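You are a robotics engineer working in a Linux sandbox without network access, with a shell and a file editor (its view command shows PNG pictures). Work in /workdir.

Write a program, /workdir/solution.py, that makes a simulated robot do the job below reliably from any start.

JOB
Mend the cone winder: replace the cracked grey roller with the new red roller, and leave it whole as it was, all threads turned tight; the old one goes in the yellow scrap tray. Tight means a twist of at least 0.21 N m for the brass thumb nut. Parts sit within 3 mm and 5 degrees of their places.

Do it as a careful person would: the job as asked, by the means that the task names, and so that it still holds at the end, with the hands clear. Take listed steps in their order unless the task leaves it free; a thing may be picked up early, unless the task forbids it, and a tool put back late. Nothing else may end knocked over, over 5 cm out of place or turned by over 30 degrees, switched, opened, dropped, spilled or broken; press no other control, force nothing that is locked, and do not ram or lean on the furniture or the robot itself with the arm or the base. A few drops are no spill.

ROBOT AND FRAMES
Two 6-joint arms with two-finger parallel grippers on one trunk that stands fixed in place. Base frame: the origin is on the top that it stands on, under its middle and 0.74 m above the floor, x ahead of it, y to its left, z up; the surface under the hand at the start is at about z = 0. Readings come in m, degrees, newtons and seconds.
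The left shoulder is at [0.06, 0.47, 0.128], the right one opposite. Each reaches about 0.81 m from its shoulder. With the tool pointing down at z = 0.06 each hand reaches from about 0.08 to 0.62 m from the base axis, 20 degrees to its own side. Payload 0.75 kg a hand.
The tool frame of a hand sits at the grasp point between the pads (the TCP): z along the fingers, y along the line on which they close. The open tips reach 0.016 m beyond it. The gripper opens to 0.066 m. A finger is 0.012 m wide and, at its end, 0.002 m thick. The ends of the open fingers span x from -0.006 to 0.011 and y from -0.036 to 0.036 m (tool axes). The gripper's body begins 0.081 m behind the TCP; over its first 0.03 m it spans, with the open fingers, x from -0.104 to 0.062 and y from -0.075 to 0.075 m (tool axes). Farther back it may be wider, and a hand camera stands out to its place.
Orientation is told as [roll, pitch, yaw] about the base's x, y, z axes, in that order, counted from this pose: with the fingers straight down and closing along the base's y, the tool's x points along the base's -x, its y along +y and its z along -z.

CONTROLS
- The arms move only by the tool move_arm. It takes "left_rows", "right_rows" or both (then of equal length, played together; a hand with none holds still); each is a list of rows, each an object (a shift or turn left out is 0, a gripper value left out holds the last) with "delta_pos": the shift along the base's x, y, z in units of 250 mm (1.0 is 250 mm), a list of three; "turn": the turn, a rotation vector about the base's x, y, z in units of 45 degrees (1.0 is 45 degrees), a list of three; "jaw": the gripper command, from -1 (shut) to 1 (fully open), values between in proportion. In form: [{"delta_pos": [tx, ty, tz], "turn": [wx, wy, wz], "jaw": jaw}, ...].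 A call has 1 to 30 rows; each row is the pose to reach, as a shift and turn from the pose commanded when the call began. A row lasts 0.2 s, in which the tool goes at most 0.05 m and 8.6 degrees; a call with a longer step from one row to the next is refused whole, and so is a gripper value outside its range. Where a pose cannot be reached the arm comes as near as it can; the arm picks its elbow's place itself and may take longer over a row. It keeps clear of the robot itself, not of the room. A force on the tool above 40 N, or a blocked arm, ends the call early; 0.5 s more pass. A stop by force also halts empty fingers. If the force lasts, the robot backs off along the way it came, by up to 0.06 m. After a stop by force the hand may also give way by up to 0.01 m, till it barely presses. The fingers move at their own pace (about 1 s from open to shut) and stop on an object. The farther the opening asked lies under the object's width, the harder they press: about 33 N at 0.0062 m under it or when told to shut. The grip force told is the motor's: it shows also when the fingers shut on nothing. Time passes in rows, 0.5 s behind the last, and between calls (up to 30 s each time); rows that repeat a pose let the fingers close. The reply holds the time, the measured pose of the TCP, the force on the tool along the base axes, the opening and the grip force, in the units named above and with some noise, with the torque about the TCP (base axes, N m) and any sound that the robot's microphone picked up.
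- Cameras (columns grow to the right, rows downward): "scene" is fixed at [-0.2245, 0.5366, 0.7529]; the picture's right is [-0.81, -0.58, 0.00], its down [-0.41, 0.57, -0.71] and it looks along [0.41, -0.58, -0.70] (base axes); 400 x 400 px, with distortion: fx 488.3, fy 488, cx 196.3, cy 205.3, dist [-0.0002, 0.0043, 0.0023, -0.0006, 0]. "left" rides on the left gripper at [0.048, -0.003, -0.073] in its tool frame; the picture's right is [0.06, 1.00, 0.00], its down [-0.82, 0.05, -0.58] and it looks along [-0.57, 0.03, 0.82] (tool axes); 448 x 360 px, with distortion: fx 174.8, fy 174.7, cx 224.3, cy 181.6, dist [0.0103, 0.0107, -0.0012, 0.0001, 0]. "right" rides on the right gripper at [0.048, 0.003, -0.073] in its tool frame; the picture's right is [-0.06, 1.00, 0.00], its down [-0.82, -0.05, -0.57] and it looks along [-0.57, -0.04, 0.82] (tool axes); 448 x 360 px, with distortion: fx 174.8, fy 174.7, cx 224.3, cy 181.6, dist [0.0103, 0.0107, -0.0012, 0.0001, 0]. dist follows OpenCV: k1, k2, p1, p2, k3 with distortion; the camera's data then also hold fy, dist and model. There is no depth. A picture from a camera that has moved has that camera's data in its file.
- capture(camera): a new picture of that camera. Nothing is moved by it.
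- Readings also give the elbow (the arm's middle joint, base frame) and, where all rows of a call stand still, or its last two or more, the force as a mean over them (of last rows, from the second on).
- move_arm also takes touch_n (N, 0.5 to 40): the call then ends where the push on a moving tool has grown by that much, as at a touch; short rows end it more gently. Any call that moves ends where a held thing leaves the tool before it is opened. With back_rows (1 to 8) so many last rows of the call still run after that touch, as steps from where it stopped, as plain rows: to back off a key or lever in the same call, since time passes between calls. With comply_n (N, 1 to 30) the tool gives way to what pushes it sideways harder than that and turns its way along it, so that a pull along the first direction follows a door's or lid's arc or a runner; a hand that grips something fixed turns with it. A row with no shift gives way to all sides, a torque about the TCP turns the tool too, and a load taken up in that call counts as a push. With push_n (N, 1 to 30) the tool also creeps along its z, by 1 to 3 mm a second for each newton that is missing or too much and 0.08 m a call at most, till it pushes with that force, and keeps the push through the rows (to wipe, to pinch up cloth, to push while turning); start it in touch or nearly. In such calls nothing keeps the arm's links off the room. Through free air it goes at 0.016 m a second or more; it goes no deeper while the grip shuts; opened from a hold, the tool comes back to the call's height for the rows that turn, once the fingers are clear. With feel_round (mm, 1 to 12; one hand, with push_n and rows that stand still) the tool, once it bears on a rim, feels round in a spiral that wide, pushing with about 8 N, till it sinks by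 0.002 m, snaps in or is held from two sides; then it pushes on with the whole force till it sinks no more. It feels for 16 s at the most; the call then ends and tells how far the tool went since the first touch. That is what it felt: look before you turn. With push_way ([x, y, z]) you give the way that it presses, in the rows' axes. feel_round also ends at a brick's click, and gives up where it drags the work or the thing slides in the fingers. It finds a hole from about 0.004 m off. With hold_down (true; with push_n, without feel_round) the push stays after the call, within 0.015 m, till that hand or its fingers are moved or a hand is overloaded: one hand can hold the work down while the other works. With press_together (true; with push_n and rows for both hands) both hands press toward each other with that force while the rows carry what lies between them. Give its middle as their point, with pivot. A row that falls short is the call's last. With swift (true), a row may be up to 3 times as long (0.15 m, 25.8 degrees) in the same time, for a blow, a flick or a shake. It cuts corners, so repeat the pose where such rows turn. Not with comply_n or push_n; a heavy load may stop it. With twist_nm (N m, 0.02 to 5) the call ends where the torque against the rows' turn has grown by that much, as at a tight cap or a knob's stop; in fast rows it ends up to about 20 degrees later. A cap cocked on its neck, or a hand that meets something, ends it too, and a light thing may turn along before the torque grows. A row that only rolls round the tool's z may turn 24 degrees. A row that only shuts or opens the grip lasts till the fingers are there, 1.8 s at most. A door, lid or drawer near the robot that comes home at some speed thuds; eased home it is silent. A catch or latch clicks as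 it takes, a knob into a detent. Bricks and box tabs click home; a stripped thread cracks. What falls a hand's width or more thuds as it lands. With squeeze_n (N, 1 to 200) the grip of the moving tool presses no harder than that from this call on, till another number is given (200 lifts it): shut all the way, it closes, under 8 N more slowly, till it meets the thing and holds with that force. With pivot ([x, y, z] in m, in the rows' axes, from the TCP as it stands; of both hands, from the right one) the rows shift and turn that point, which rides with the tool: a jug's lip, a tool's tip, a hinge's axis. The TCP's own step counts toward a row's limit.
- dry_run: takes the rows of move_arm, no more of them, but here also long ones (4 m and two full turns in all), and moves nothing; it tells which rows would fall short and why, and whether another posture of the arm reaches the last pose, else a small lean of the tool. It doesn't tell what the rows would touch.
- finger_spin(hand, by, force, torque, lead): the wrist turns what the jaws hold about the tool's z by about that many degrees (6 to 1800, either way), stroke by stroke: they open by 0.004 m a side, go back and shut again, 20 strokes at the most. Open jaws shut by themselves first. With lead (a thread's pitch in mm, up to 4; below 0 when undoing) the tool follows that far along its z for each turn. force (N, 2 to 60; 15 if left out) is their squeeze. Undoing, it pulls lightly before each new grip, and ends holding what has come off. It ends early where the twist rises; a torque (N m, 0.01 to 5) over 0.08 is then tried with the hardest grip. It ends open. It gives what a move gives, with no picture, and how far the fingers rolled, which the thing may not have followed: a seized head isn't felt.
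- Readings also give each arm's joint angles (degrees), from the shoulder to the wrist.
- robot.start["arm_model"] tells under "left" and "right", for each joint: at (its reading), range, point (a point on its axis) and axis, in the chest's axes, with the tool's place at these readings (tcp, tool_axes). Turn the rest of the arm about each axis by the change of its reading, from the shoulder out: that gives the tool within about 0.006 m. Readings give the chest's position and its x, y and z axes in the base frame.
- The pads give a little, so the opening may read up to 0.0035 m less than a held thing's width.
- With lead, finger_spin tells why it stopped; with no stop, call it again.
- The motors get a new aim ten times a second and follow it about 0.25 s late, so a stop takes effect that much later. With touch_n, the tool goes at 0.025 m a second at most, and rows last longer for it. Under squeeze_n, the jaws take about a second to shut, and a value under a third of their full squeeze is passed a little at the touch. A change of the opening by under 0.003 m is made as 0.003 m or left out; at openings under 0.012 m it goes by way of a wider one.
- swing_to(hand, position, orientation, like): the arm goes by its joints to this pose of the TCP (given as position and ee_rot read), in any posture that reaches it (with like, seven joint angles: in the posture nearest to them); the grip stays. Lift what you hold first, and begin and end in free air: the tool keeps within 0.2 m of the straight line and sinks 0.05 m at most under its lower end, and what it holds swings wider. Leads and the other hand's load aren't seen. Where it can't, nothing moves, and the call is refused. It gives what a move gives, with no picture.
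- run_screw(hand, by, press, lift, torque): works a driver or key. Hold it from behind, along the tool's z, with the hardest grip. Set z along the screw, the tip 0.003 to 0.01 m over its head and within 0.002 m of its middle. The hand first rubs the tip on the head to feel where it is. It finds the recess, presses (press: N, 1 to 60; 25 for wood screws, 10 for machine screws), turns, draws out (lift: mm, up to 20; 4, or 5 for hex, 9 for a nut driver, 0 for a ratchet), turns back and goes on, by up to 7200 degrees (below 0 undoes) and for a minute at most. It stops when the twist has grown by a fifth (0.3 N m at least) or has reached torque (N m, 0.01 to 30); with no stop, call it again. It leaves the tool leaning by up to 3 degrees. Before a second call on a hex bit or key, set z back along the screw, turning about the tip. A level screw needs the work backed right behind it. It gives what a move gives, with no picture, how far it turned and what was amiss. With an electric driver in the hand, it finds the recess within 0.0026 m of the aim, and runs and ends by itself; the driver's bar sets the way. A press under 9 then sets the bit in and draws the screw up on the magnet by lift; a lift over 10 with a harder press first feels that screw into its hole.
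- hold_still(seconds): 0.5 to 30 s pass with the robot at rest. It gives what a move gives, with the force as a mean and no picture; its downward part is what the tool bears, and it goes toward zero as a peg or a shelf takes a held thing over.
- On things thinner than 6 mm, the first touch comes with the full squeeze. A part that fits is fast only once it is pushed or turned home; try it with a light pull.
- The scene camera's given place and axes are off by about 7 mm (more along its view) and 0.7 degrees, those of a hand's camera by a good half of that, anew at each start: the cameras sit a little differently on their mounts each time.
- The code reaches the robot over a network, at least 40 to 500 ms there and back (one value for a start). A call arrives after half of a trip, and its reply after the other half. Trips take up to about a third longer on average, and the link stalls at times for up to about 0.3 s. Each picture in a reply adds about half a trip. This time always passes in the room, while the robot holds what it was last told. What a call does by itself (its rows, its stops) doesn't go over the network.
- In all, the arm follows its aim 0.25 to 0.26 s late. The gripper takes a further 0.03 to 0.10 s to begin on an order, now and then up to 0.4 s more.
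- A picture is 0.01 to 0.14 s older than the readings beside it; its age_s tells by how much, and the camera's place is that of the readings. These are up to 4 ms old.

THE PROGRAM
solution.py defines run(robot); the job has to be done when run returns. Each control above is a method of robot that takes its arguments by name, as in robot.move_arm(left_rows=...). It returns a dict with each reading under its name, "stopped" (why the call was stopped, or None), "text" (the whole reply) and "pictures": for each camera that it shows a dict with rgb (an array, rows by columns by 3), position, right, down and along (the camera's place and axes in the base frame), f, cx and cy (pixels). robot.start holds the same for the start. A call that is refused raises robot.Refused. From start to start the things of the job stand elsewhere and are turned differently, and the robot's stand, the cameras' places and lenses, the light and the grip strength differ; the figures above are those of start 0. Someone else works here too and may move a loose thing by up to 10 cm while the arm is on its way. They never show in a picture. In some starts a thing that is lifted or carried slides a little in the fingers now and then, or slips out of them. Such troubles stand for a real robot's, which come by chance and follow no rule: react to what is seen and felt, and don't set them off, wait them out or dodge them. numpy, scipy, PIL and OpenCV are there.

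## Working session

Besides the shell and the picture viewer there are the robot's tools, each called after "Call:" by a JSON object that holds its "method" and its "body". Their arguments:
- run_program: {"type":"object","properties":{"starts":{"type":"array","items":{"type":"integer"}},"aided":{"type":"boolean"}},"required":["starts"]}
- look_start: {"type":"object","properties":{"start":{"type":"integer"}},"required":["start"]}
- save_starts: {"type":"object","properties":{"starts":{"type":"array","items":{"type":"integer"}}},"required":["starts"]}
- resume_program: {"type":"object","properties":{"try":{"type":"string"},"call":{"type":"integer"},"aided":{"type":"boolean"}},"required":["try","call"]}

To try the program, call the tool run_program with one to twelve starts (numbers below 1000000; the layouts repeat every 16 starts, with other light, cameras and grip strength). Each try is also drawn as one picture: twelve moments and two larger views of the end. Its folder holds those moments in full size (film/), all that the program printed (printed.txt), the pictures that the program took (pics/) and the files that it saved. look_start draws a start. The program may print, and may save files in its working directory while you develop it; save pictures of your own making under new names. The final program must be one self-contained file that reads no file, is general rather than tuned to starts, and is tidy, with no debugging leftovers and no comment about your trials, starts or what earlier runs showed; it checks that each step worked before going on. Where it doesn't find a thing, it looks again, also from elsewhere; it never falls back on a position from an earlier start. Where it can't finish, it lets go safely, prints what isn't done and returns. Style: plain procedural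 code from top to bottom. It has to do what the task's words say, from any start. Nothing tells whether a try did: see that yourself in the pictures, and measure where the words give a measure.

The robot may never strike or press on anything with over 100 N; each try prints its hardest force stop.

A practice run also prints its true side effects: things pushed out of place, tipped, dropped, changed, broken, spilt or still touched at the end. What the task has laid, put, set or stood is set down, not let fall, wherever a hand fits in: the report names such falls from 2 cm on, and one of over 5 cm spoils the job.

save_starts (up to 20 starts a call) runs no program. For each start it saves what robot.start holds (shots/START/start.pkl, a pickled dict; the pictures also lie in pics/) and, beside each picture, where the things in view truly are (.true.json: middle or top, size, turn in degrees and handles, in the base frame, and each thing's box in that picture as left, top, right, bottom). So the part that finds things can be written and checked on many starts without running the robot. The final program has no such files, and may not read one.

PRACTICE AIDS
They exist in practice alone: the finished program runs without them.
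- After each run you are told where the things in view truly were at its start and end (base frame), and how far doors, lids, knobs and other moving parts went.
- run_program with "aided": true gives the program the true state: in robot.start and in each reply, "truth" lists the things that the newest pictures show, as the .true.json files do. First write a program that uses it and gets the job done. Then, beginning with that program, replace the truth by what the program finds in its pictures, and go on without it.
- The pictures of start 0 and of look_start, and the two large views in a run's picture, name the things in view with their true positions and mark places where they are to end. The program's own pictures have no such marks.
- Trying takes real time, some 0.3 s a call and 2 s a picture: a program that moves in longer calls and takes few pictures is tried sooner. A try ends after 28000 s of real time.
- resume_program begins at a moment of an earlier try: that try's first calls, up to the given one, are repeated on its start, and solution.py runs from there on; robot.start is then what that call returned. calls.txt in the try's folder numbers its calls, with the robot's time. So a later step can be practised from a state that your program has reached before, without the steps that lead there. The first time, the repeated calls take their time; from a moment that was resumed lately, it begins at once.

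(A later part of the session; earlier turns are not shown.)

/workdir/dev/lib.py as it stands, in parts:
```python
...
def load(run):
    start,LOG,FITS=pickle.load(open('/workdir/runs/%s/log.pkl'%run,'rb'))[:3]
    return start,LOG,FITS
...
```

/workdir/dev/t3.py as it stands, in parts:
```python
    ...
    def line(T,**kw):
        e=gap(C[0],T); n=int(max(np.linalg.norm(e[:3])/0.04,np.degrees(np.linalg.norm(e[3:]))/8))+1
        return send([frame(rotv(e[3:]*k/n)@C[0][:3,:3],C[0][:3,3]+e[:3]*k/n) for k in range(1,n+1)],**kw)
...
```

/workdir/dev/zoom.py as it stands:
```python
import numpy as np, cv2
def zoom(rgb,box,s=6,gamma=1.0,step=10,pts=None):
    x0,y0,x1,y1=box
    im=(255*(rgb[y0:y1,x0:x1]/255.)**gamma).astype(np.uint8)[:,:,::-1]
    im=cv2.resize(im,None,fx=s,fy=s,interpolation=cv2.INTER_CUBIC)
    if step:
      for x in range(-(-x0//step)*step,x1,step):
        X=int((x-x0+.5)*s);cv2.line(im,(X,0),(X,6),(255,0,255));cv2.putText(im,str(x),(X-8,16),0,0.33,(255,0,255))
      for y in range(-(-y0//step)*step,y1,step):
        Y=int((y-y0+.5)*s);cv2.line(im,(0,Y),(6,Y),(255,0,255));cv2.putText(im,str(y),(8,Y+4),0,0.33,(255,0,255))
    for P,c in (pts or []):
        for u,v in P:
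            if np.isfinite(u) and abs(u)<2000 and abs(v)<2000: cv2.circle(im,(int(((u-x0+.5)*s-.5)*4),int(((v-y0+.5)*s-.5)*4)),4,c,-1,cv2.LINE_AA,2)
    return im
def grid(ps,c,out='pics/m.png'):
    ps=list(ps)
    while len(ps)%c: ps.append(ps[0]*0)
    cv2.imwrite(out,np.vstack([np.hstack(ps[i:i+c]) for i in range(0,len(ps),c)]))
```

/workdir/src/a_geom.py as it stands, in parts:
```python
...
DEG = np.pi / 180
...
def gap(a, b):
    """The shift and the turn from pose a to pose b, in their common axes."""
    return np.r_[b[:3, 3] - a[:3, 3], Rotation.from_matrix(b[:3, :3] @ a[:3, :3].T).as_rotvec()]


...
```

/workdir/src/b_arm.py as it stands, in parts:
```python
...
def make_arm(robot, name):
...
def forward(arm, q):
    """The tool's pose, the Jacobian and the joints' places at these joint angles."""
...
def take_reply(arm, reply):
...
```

View /workdir/pics/m.png

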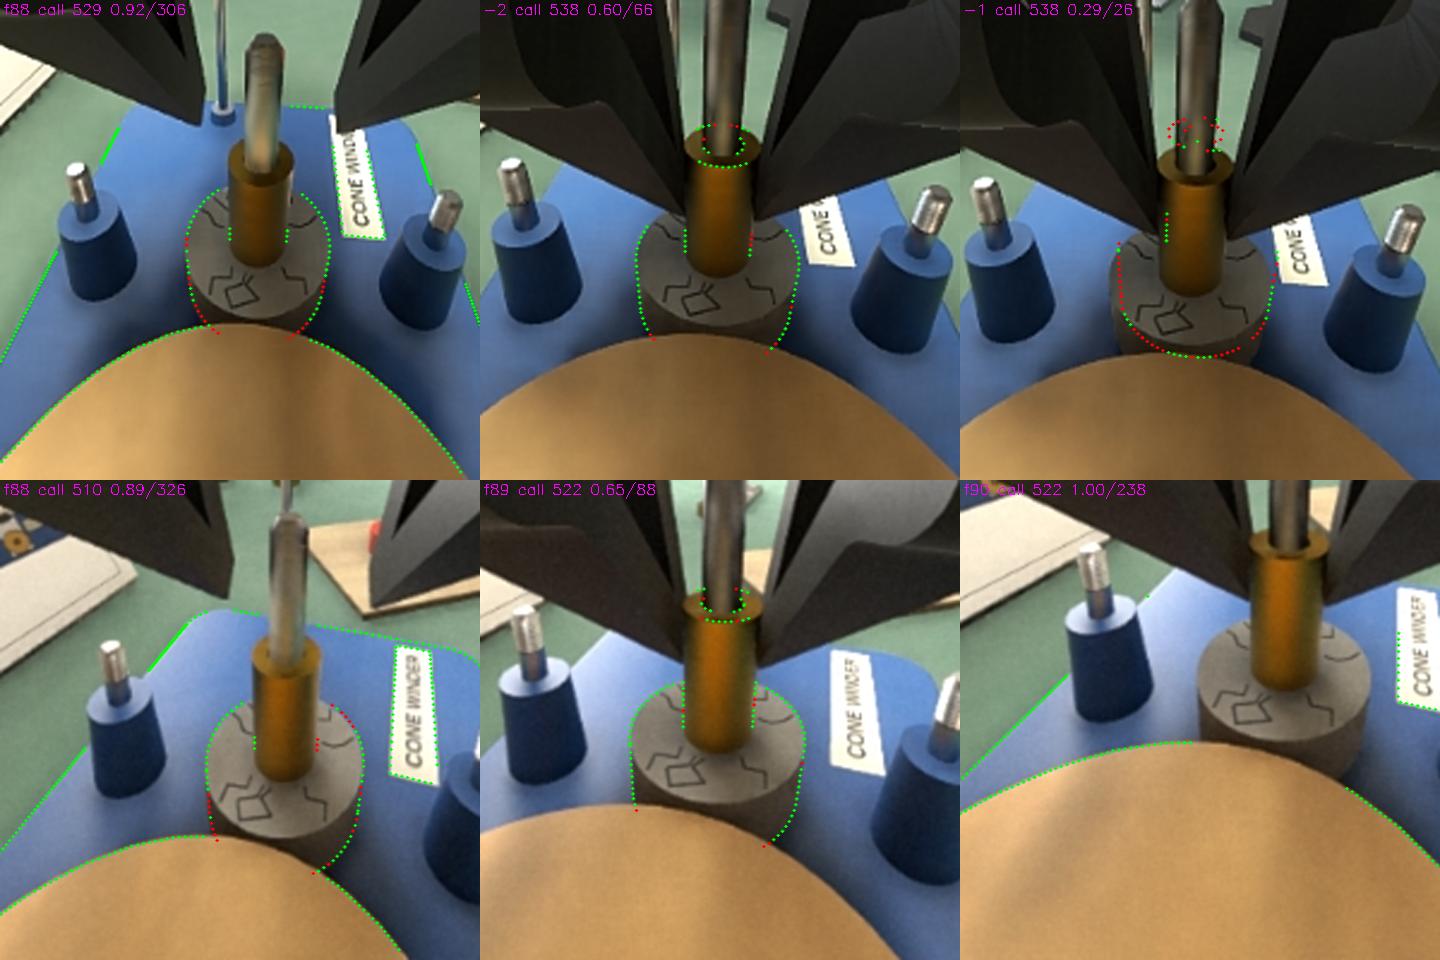

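```bash
cd /workdir && cat > dev/tq6.py <<'EOF'
exec(open('/workdir/dev/lib.py').read())
K=np.array([1e9,2.46,7.5,1e9,3.2,1e9])
P=[]
for run in ('014_start0','014_start6','016_start13','016_start6','015_start0'):
    s,LOG,F=load(run);name='right'
    a=make_arm(SimpleNamespace(start=s),name);last=None
    for i,(n,k,r) in enumerate(LOG):
        if n=='move_arm' and name+'_rows' in k and isinstance(r,dict):
            take_reply(a,r);row=k[name+'_rows'][-1]
            step=np.r_[np.array(row.get('delta_pos',[0,0,0]))*.25,np.array(row.get('turn',[0,0,0]))*45*DEG]
            aim=forward(a,a.q+a.effort/K*DEG)[0];free=r[name+'_grasp_force']<3
            if last is not None and free and lastfree and np.abs(step[3:]).max()<3*DEG: P.append((step,gap(last,aim)))
            last,lastfree=aim,free
P=np.array(P);print(P.shape)
img=np.full((2*450,3*450,3),255,np.uint8)
for j in range(6):
    sc=45e3 if j<3 else 220/DEG;cx,cy=j%3*450+225,j//3*450+225
    cv2.line(img,(cx-220,cy),(cx+220,cy),(0,0,0));cv2.line(img,(cx,cy-220),(cx,cy+220),(0,0,0));cv2.line(img,(cx-220,cy+220),(cx+220,cy-220),(0,160,0))
    for t in range(-4,5): u=int(t*(1e-3 if j<3 else .25*DEG)*sc);cv2.line(img,(cx+u,cy-4),(cx+u,cy+4),0);cv2.line(img,(cx-4,cy+u),(cx+4,cy+u),0)
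    for w,g in P[:,:,j]:
        if max(abs(w),abs(g))*sc<220: cv2.circle(img,(int(cx+w*sc),int(cy-g*sc)),2,(255,0,0),-1)
cv2.imwrite('pics/m.png',img)
EOF
python3 dev/tq6.py
```

```text
(676, 2, 6)
```

View /workdir/pics/m.png

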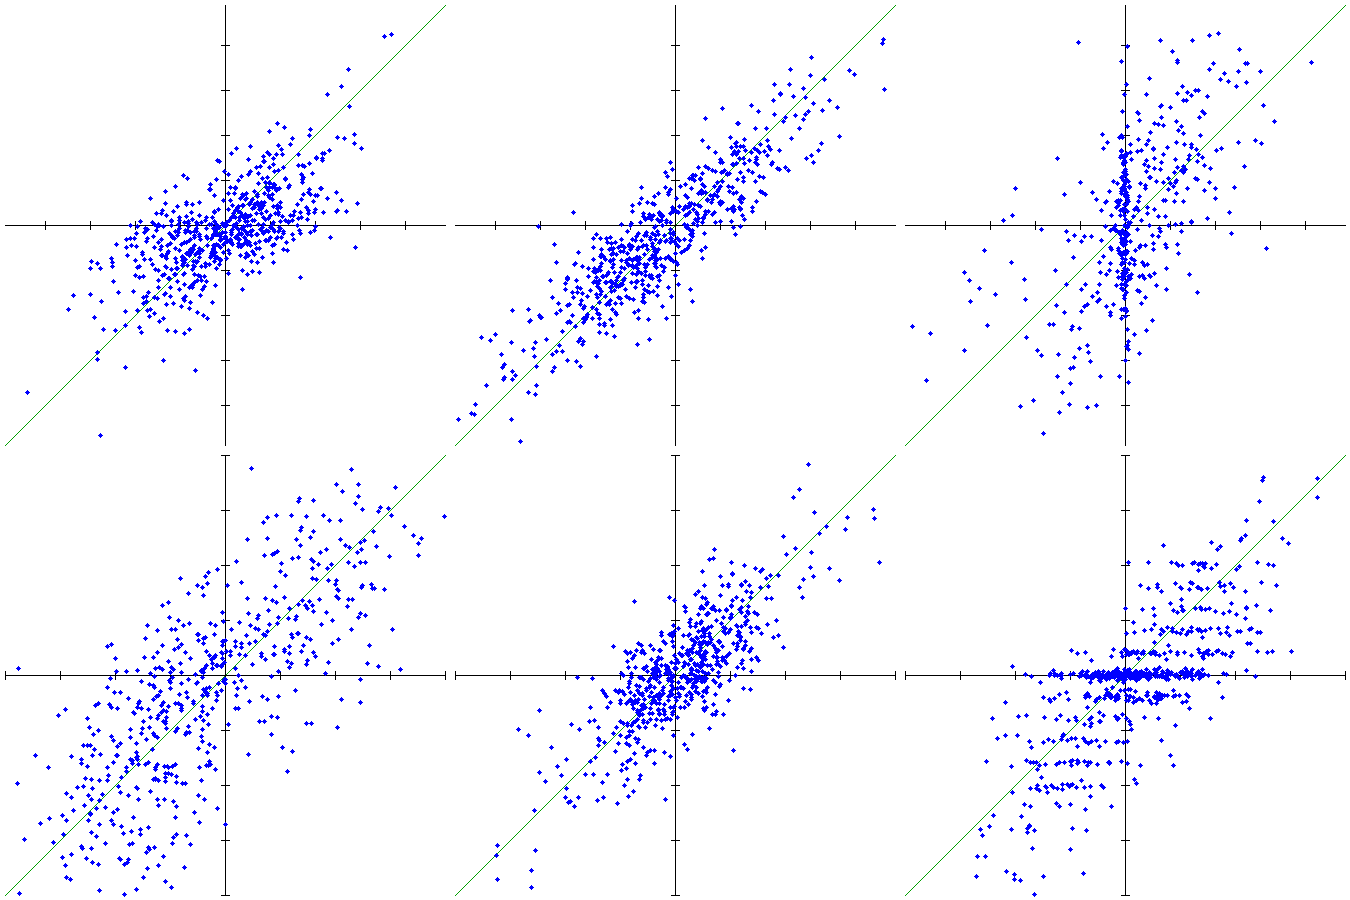

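```bash
cd /workdir && ls && wc -l src/* dev/* && cat mk.sh && cat src/a_geom.py src/b_arm.py
```

```text
__pycache__
dev
mk.sh
mont.py
pics
runs
shots
solution.py
src
start0
      95 src/a_geom.py
     246 src/b_arm.py
     204 src/c_see.py
     124 src/d_model.py
      61 src/e_cal.py
     476 src/f_job.py
      23 dev/an1.py
      23 dev/an2.py
      17 dev/an3.py
      73 dev/ba.py
      34 dev/ba2.py
      64 dev/ba3.py
      14 dev/calls.py
      17 dev/clr.py
     100 dev/common.py
      28 dev/core.py
      51 dev/eng.py
      73 dev/fing.py
      32 dev/fing2.py
      90 dev/hooks.py
      27 dev/kfit.py
      34 dev/kin.py
      14 dev/lead.py
      37 dev/lib.py
       7 dev/off1.py
      19 dev/plot.py
      17 dev/pnp.py
      18 dev/reach.py
      21 dev/resume.py
      20 dev/se1.py
       6 dev/sends.py
      14 dev/sf.py
      32 dev/sh1.py
      44 dev/sh2.py
      26 dev/t1.py
      37 dev/t2.py
      36 dev/t3.py
      13 dev/top.py
      21 dev/tq.py
      17 dev/tq2.py
      26 dev/tq3.py
      25 dev/tq4.py
      10 dev/tq5.py
      22 dev/tq6.py
       4 dev/v1.py
       9 dev/v2.py
      15 dev/v3.py
       7 dev/v4.py
   30863 dev/views.pkl
   30853 dev/views2.pkl
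      29 dev/vis.py
      64 dev/x1.py
      29 dev/x2.py
      33 dev/x3.py
      26 dev/x4.py
      21 dev/x5.py
      43 dev/x6.py
      18 dev/zoom.py
   64402 total
#!/bin/bash
cat src/[a-z]_*.py "$@" dev/hooks.py > solution.py && python3 -m py_compile solution.py
"""Mend the cone winder: swap the cracked grey roller for the new red one."""
from types import SimpleNamespace

import cv2
import numpy as np
from scipy.ndimage import gaussian_filter1d
from scipy.spatial.transform import Rotation

MM = 1e-3
DEG = np.pi / 180


# ---------------------------------------------------------------- poses

def frame(rot=None, pos=(0, 0, 0)):
    pose = np.eye(4)
    if rot is not None:
        pose[:3, :3] = rot
    pose[:3, 3] = pos
    return pose


def turn(vector):
    return cv2.Rodrigues(np.array(vector, float))[0]


def shift(x, y, z):
    return frame(pos=(x, y, z))


def twist(six):
    return frame(turn(six[3:]), six[:3])


def flat(x, y, yaw=0.0, z=0.0):
    """The pose of a thing that stands upright."""
    return frame(turn([0, 0, yaw]), (x, y, z))


def down(yaw, lean=0.0):
    """The pose of a tool that points down, its tips leaning away from its camera."""
    return frame(turn([0, 0, yaw]) @ turn([0, -lean, 0]) @ np.diag([-1.0, 1.0, -1.0]))


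def inverse(pose):
    return frame(pose[:3, :3].T, -pose[:3, :3].T @ pose[:3, 3])


def apply(pose, points):
    return np.asarray(points) @ pose[:3, :3].T + pose[:3, 3]


def gap(a, b):
    """The shift and the turn from pose a to pose b, in their common axes."""
    return np.r_[b[:3, 3] - a[:3, 3], Rotation.from_matrix(b[:3, :3] @ a[:3, :3].T).as_rotvec()]


def moved(pose, six):
    return frame(turn(six[3:]) @ pose[:3, :3], pose[:3, 3] + six[:3])


def raised(pose, height):
    return shift(0, 0, height) @ pose


def yaw_of(pose):
    return np.arctan2(-pose[0, 1], pose[1, 1])


def wrap(angle, period=2 * np.pi):
    return (angle + period / 2) % period - period / 2


def squared_up(axes):
    u, _, vt = np.linalg.svd(np.array(axes, float).T)
    return u @ vt


def solve(residuals, start, sigma, mean=None, soft=None, rounds=4):
    """Robust Gauss-Newton with a Gaussian prior; gives the values and their information matrix."""
    x = np.array(start, float)
    sigma = np.asarray(sigma, float)
    mean = np.zeros(len(x)) if mean is None else mean
    for _ in range(rounds):
        r = residuals(x)
        jac = np.array([(residuals(x + 1e-6 * e) - r) / 1e-6 for e in np.eye(len(x))]).T
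        step = np.zeros(len(x))
        for _ in range(3):
            weight = np.ones(len(r)) if soft is None else 1 / (1 + ((r + jac @ step) / soft) ** 2)
            info = jac.T @ (jac * weight[:, None])
            step = -np.linalg.solve(info + np.diag(sigma ** -2), jac.T @ (weight * r) + (x - mean) / sigma ** 2)
        x += step
    return x, info


# ---------------------------------------------------------------- arms

JOINTS = [0, 1, 3, 4, 5, 6]                                     # the third reading is no joint
RUB = np.array([0.27, 0.7, 2.1, 0.08, 0.37, 0.05])              # each joint's friction, in N m
LOAD_RUB = np.array([0, 0.29, 0, 0, 0, 0])                      # and how much more per N m of weight
TRAIL = np.array([0.5, 0.37, 0.2, 0.8, 0.5, 3.0]) * DEG       # how far it trails its command per N m of that
SAG = np.array([0, 0.14, 0.07, 0, 0, 0]) * DEG                  # per N m of weight, seen by the motors
LEAST = np.array([0, 0.5, 0.2, 0, 0, 0]) * DEG                  # the heavy joints make no smaller steps
FELT = [1, 2, 4]                                                # the joints whose friction shows in the readings
OPEN = 0.066

# An arm's calibration: camera mount (6), joint zeros (6), unread flex per N m (6).
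CAL_MEAN = np.r_[np.zeros(12), np.array([0, 0.05, 0.05, 0.3, 0.3, 0]) * DEG]
CAL_SIGMA = np.r_[[4 * MM] * 3, [0.4 * DEG] * 3, [2.5 * DEG] * 6,
                  np.array([0.001, 0.04, 0.04, 0.4, 0.4, 0.001]) * DEG]


def read_pose(reply, name):
    rot = Rotation.from_euler("xyz", reply[name + "_ee_rot"], degrees=True).as_matrix()
    return frame(rot, reply[name + "_position"]) @ down(0)


def camera_pose(picture):
    return frame(squared_up([picture["right"], picture["down"], picture["along"]]), picture["position"])


def make_arm(robot, name):
    start = robot.start
    model = start["arm_model"][name]
    chest = frame(squared_up(start["chest axes"]), start["chest position"])
    axes = np.array(model["axis"])[JOINTS] @ chest[:3, :3].T
    arm = SimpleNamespace(
        robot=robot, name=name, zero=np.array(model["at"])[JOINTS] * DEG,
        axes=axes / np.linalg.norm(axes, axis=1)[:, None], points=apply(chest, np.array(model["point"])[JOINTS]),
        home=chest @ frame(squared_up(model["tool_axes"]), model["tcp"]),
        mount=inverse(read_pose(start, name)) @ camera_pose(start["pictures"][name]),
        cal=CAL_MEAN.copy(), play=np.zeros(6), jaw=1.0, held=None, grip=None, tied=False, winder=None)
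    take_reply(arm, start)
    arm.aim = aim_for(arm, arm.q, arm.play)
    return arm


def forward(arm, q):
    """The tool's pose, the Jacobian and the joints' places at these joint angles."""
    pose, axes, points = np.eye(4), [], []
    for axis, point, angle in zip(arm.axes, arm.points, q - arm.zero):
        axes.append(pose[:3, :3] @ axis)
        points.append(apply(pose, point))
        rot = turn(axis * angle)
        pose = pose @ frame(rot, point - rot @ point)
    pose = pose @ arm.home
    axes, points = np.array(axes), np.array(points)
    return pose, np.vstack([np.cross(axes, pose[:3, 3] - points).T, axes.T]), points


def backward(arm, pose, q):
    """Joint angles near q that reach the pose, or come as near as they can."""
    for _ in range(25):
        now, jac, _ = forward(arm, q)
        miss = gap(now, pose)
        if np.abs(miss).max() < 2e-5:
            break
        step = np.linalg.solve(jac.T @ jac + 1e-6 * np.eye(6), jac.T @ miss)
        q = q + step * min(1, 0.3 / np.abs(step).max())
    return q


def weight_torque(arm, q):
    pose, jac, points = forward(arm, q)
    masses = [(2, 0.8, (points[1] + points[2]) / 2), (4, 0.9, (points[2] + points[4]) / 2),
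              (6, 0.9, apply(pose, [0, 0, -0.12]))]
    torque = np.zeros(6)
    for count, mass, centre in masses:
        lever = np.cross(centre - points[:count], [0, 0, -9.81 * mass])
        torque[:count] += (jac[3:, :count].T * lever).sum(1)
    return torque


def bend(cal, torque):
    """How far the true joint angles lie from the motors' readings."""
    return cal[6:12] + cal[12:18] * torque


def true_pose(arm, q):
    return forward(arm, q + bend(arm.cal, weight_torque(arm, q)))[0]


def true_mount(arm, cal):
    return moved(arm.mount, cal[:6])


def take_reply(arm, reply):
    name = arm.name
    arm.reply = reply
    arm.q = backward(arm, read_pose(reply, name), np.array(reply[name + "_joint angles"])[JOINTS] * DEG)
    arm.pose = true_pose(arm, arm.q)
    arm.width = reply[name + "_gripper_width"]
    _, jac, points = forward(arm, arm.q)
    levers = np.cross(jac[3:].T, points[4] - points)
    arm.effort = (0.1 * weight_torque(arm, arm.q) - levers @ reply[name + "_contact_force"]
                  - jac[3:].T @ reply[name + "_ft_torque"])


def friction(arm, q):
    return RUB + LOAD_RUB * np.abs(weight_torque(arm, q))


def support(arm):
    """The upward force on the tool that the friction of shoulder and elbow doesn't explain."""
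    rub = friction(arm, arm.q)
    forces = -(arm.effort - np.clip(arm.effort, -rub, rub))[1:3] / forward(arm, arm.q)[1][2, 1:3]
    return forces[np.abs(forces).argmax()]


def aim_for(arm, q, play):
    return q + play - SAG * weight_torque(arm, q)


def joints_for(arm, pose, q):
    """The readings near q at which the tool truly has this pose."""
    offset = bend(arm.cal, weight_torque(arm, q))
    return backward(arm, pose, q + offset) - offset


def send(arm, path, plays, **options):
    """Runs a path of joint angles, each commanded that far ahead of its joint as plays tell."""
    origin, offset = forward(arm, arm.aim)[0], arm.aim - aim_for(arm, arm.q, arm.play)
    aims = [aim_for(arm, q, play) + offset for q, play in zip(path, plays)]
    steps = [gap(origin, forward(arm, aim)[0]) for aim in aims]
    rows = [{"delta_pos": list(step[:3] / 0.25), "turn": list(step[3:] / (45 * DEG)), "jaw": arm.jaw} for step in steps]
    take_reply(arm, arm.robot.move_arm(**{arm.name + "_rows": rows}, **options))
    stopped = bool(arm.reply["stopped"])
    arm.aim, arm.play = aims[-1], path[-1] + plays[-1] - arm.q
    if stopped:
        arm.play = SAG * weight_torque(arm, arm.q)
        arm.aim = arm.q
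    if not arm.tied:
        band = TRAIL * friction(arm, arm.q)
        arm.play = np.clip(arm.play, -band, band)
        arm.play[FELT] = np.clip(TRAIL * arm.effort, -2 * band, 2 * band)[FELT]
        arm.aim = arm.aim + (1 if stopped else 0.2) * (aim_for(arm, arm.q, arm.play) - arm.aim)
    return not stopped


def follow(arm, poses, **options):
    """Runs through these true poses, leading each joint by its friction."""
    path, plays = [], []
    q, play = arm.q, arm.play
    for pose in poses:
        ahead = joints_for(arm, pose, q)
        band = TRAIL * friction(arm, ahead)
        play = np.clip(play + 12 * (ahead - q), -band, band)
        q = ahead
        path.append(q)
        plays.append(play)
    return send(arm, path, plays, **options)


def travel(arm, goal, pace=0.03, **options):
    """A straight move that starts and ends gently; pace is its longest row."""
    way = gap(arm.pose, goal)
    length = max(np.linalg.norm(way[:3]) / pace, np.linalg.norm(way[3:]) / (6 * DEG))
    count = int(np.ceil(1.5 * length)) + 3
    if count > 30:
        return travel(arm, moved(arm.pose, way / 2), pace, **options) and travel(arm, goal, pace, **options)
    t = np.arange(1, count + 1) / count
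    return follow(arm, [moved(arm.pose, way * u) for u in t * t * (3 - 2 * t)], **options)


def miss_at(pose, goal, point):
    """The shift and turn left from pose to goal, at a point that rides with the tool."""
    return gap(pose @ shift(*point), goal @ shift(*point))


def step_to(arm, q, pace=2 * MM, **options):
    """A short move by the joints; one that isn't to move is left slack."""
    step, band = q - arm.q, TRAIL * friction(arm, q)
    play = np.clip(10 * step, -band, band)
    way = gap(forward(arm, arm.q + arm.play)[0], forward(arm, q + play)[0])
    count = int(np.clip(max(np.linalg.norm(way[:3]) / pace, np.linalg.norm(way[3:]) / (7.5 * DEG)) + 1, 2, 28))
    parts = np.r_[1:count + 1, count, count] / count
    return send(arm, [arm.q + step * u for u in parts],
                [arm.play + (play - arm.play) * min(1, 2 * u) for u in parts], **options)


def nudge(arm, goal, point=(0, 0, 0), rise=None, **options):
    """Brings the point over its goal and rises by so much, if it can be without the heavy joints."""
    goal = raised(goal, 0 if rise is None else rise - miss_at(arm.pose, goal, point)[2])
    for resting in ([], [1], [1, 2])[2 if rise == 0 else 0:]:
        q, free = arm.q.copy(), np.setdiff1d(range(6), resting)
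        weight = 1 / np.array([0.1 * MM, 0.1 * MM, 0.1 * MM if 2 in free else 1, 0.4 * DEG, 0.4 * DEG, 0.1 * DEG])
        for _ in range(4):
            pose, jac = true_pose(arm, q), forward(arm, q)[1]
            jac[:3] += np.cross(jac[3:].T, pose[:3, :3] @ point).T
            miss = miss_at(pose, goal, point)
            q[free] += np.linalg.lstsq(jac[:, free] * weight[:, None], miss * weight, rcond=None)[0]
        heaviest = len(resting) + 1
        if abs(q - arm.q)[heaviest] >= LEAST[heaviest] or abs(rise or 0) > 5 * MM:
            break
    return step_to(arm, q, **options)


def settle(arm, goal, point=(0, 0, 0), within=0.4 * MM, height=1.5 * MM, tries=8):
    """Brings the point that rides with the tool onto its place at a nearby goal; False if something is in the way."""
    for left in range(tries, 0, -1):
        miss = miss_at(arm.pose, goal, point)
        coarse = (abs(miss[2]) > height or np.hypot(*miss[3:5]) > 1 * DEG) and left > 2
        if not coarse and np.hypot(*miss[:2]) < within and abs(miss[5]) < 0.6 * DEG:
            break
        if not nudge(arm, goal, point, None if coarse else 0):
            return False
    return np.linalg.norm(miss_at(arm.pose, goal, point)[:3]) < height + 3 * MM


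def slide(arm, goal, point=(0, 0, 0), stride=8 * MM, force=4):
    """Goes straight up or down to the goal, keeping the point on its upright line; False if it is held back."""
    way = np.sign(miss_at(arm.pose, goal, point)[2])
    for _ in range(int(2 * abs(miss_at(arm.pose, goal, point)[2]) / stride) + 4):
        left = way * miss_at(arm.pose, goal, point)[2]
        if left < 1.2 * MM:
            return True
        if not nudge(arm, goal, point, way * left / np.ceil(left / stride)) or -way * support(arm) > force:
            return False
    return way * miss_at(arm.pose, goal, point)[2] < 3 * MM


def set_jaw(arm, width, **options):
    arm.jaw = float(np.clip(2 * width / OPEN - 1, -1, 1))
    take_reply(arm, arm.robot.move_arm(**{arm.name + "_rows": [{"jaw": arm.jaw}]}, **options))


def capture(arm):
    """A picture from the hand's camera, with the arm's state at that moment."""
    picture = arm.robot.capture(camera=arm.name)["pictures"][arm.name]
    q = backward(arm, camera_pose(picture) @ inverse(arm.mount), arm.q)
    view = SimpleNamespace(picture=picture, image=picture["rgb"].astype(np.float32), q=q,
                           torque=weight_torque(arm, q), width=arm.width)
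    aim_view(arm, view)
    return view


def aim_view(arm, view):
    view.tool = forward(arm, view.q + bend(arm.cal, view.torque))[0]
    view.camera = view.tool @ true_mount(arm, arm.cal)
```

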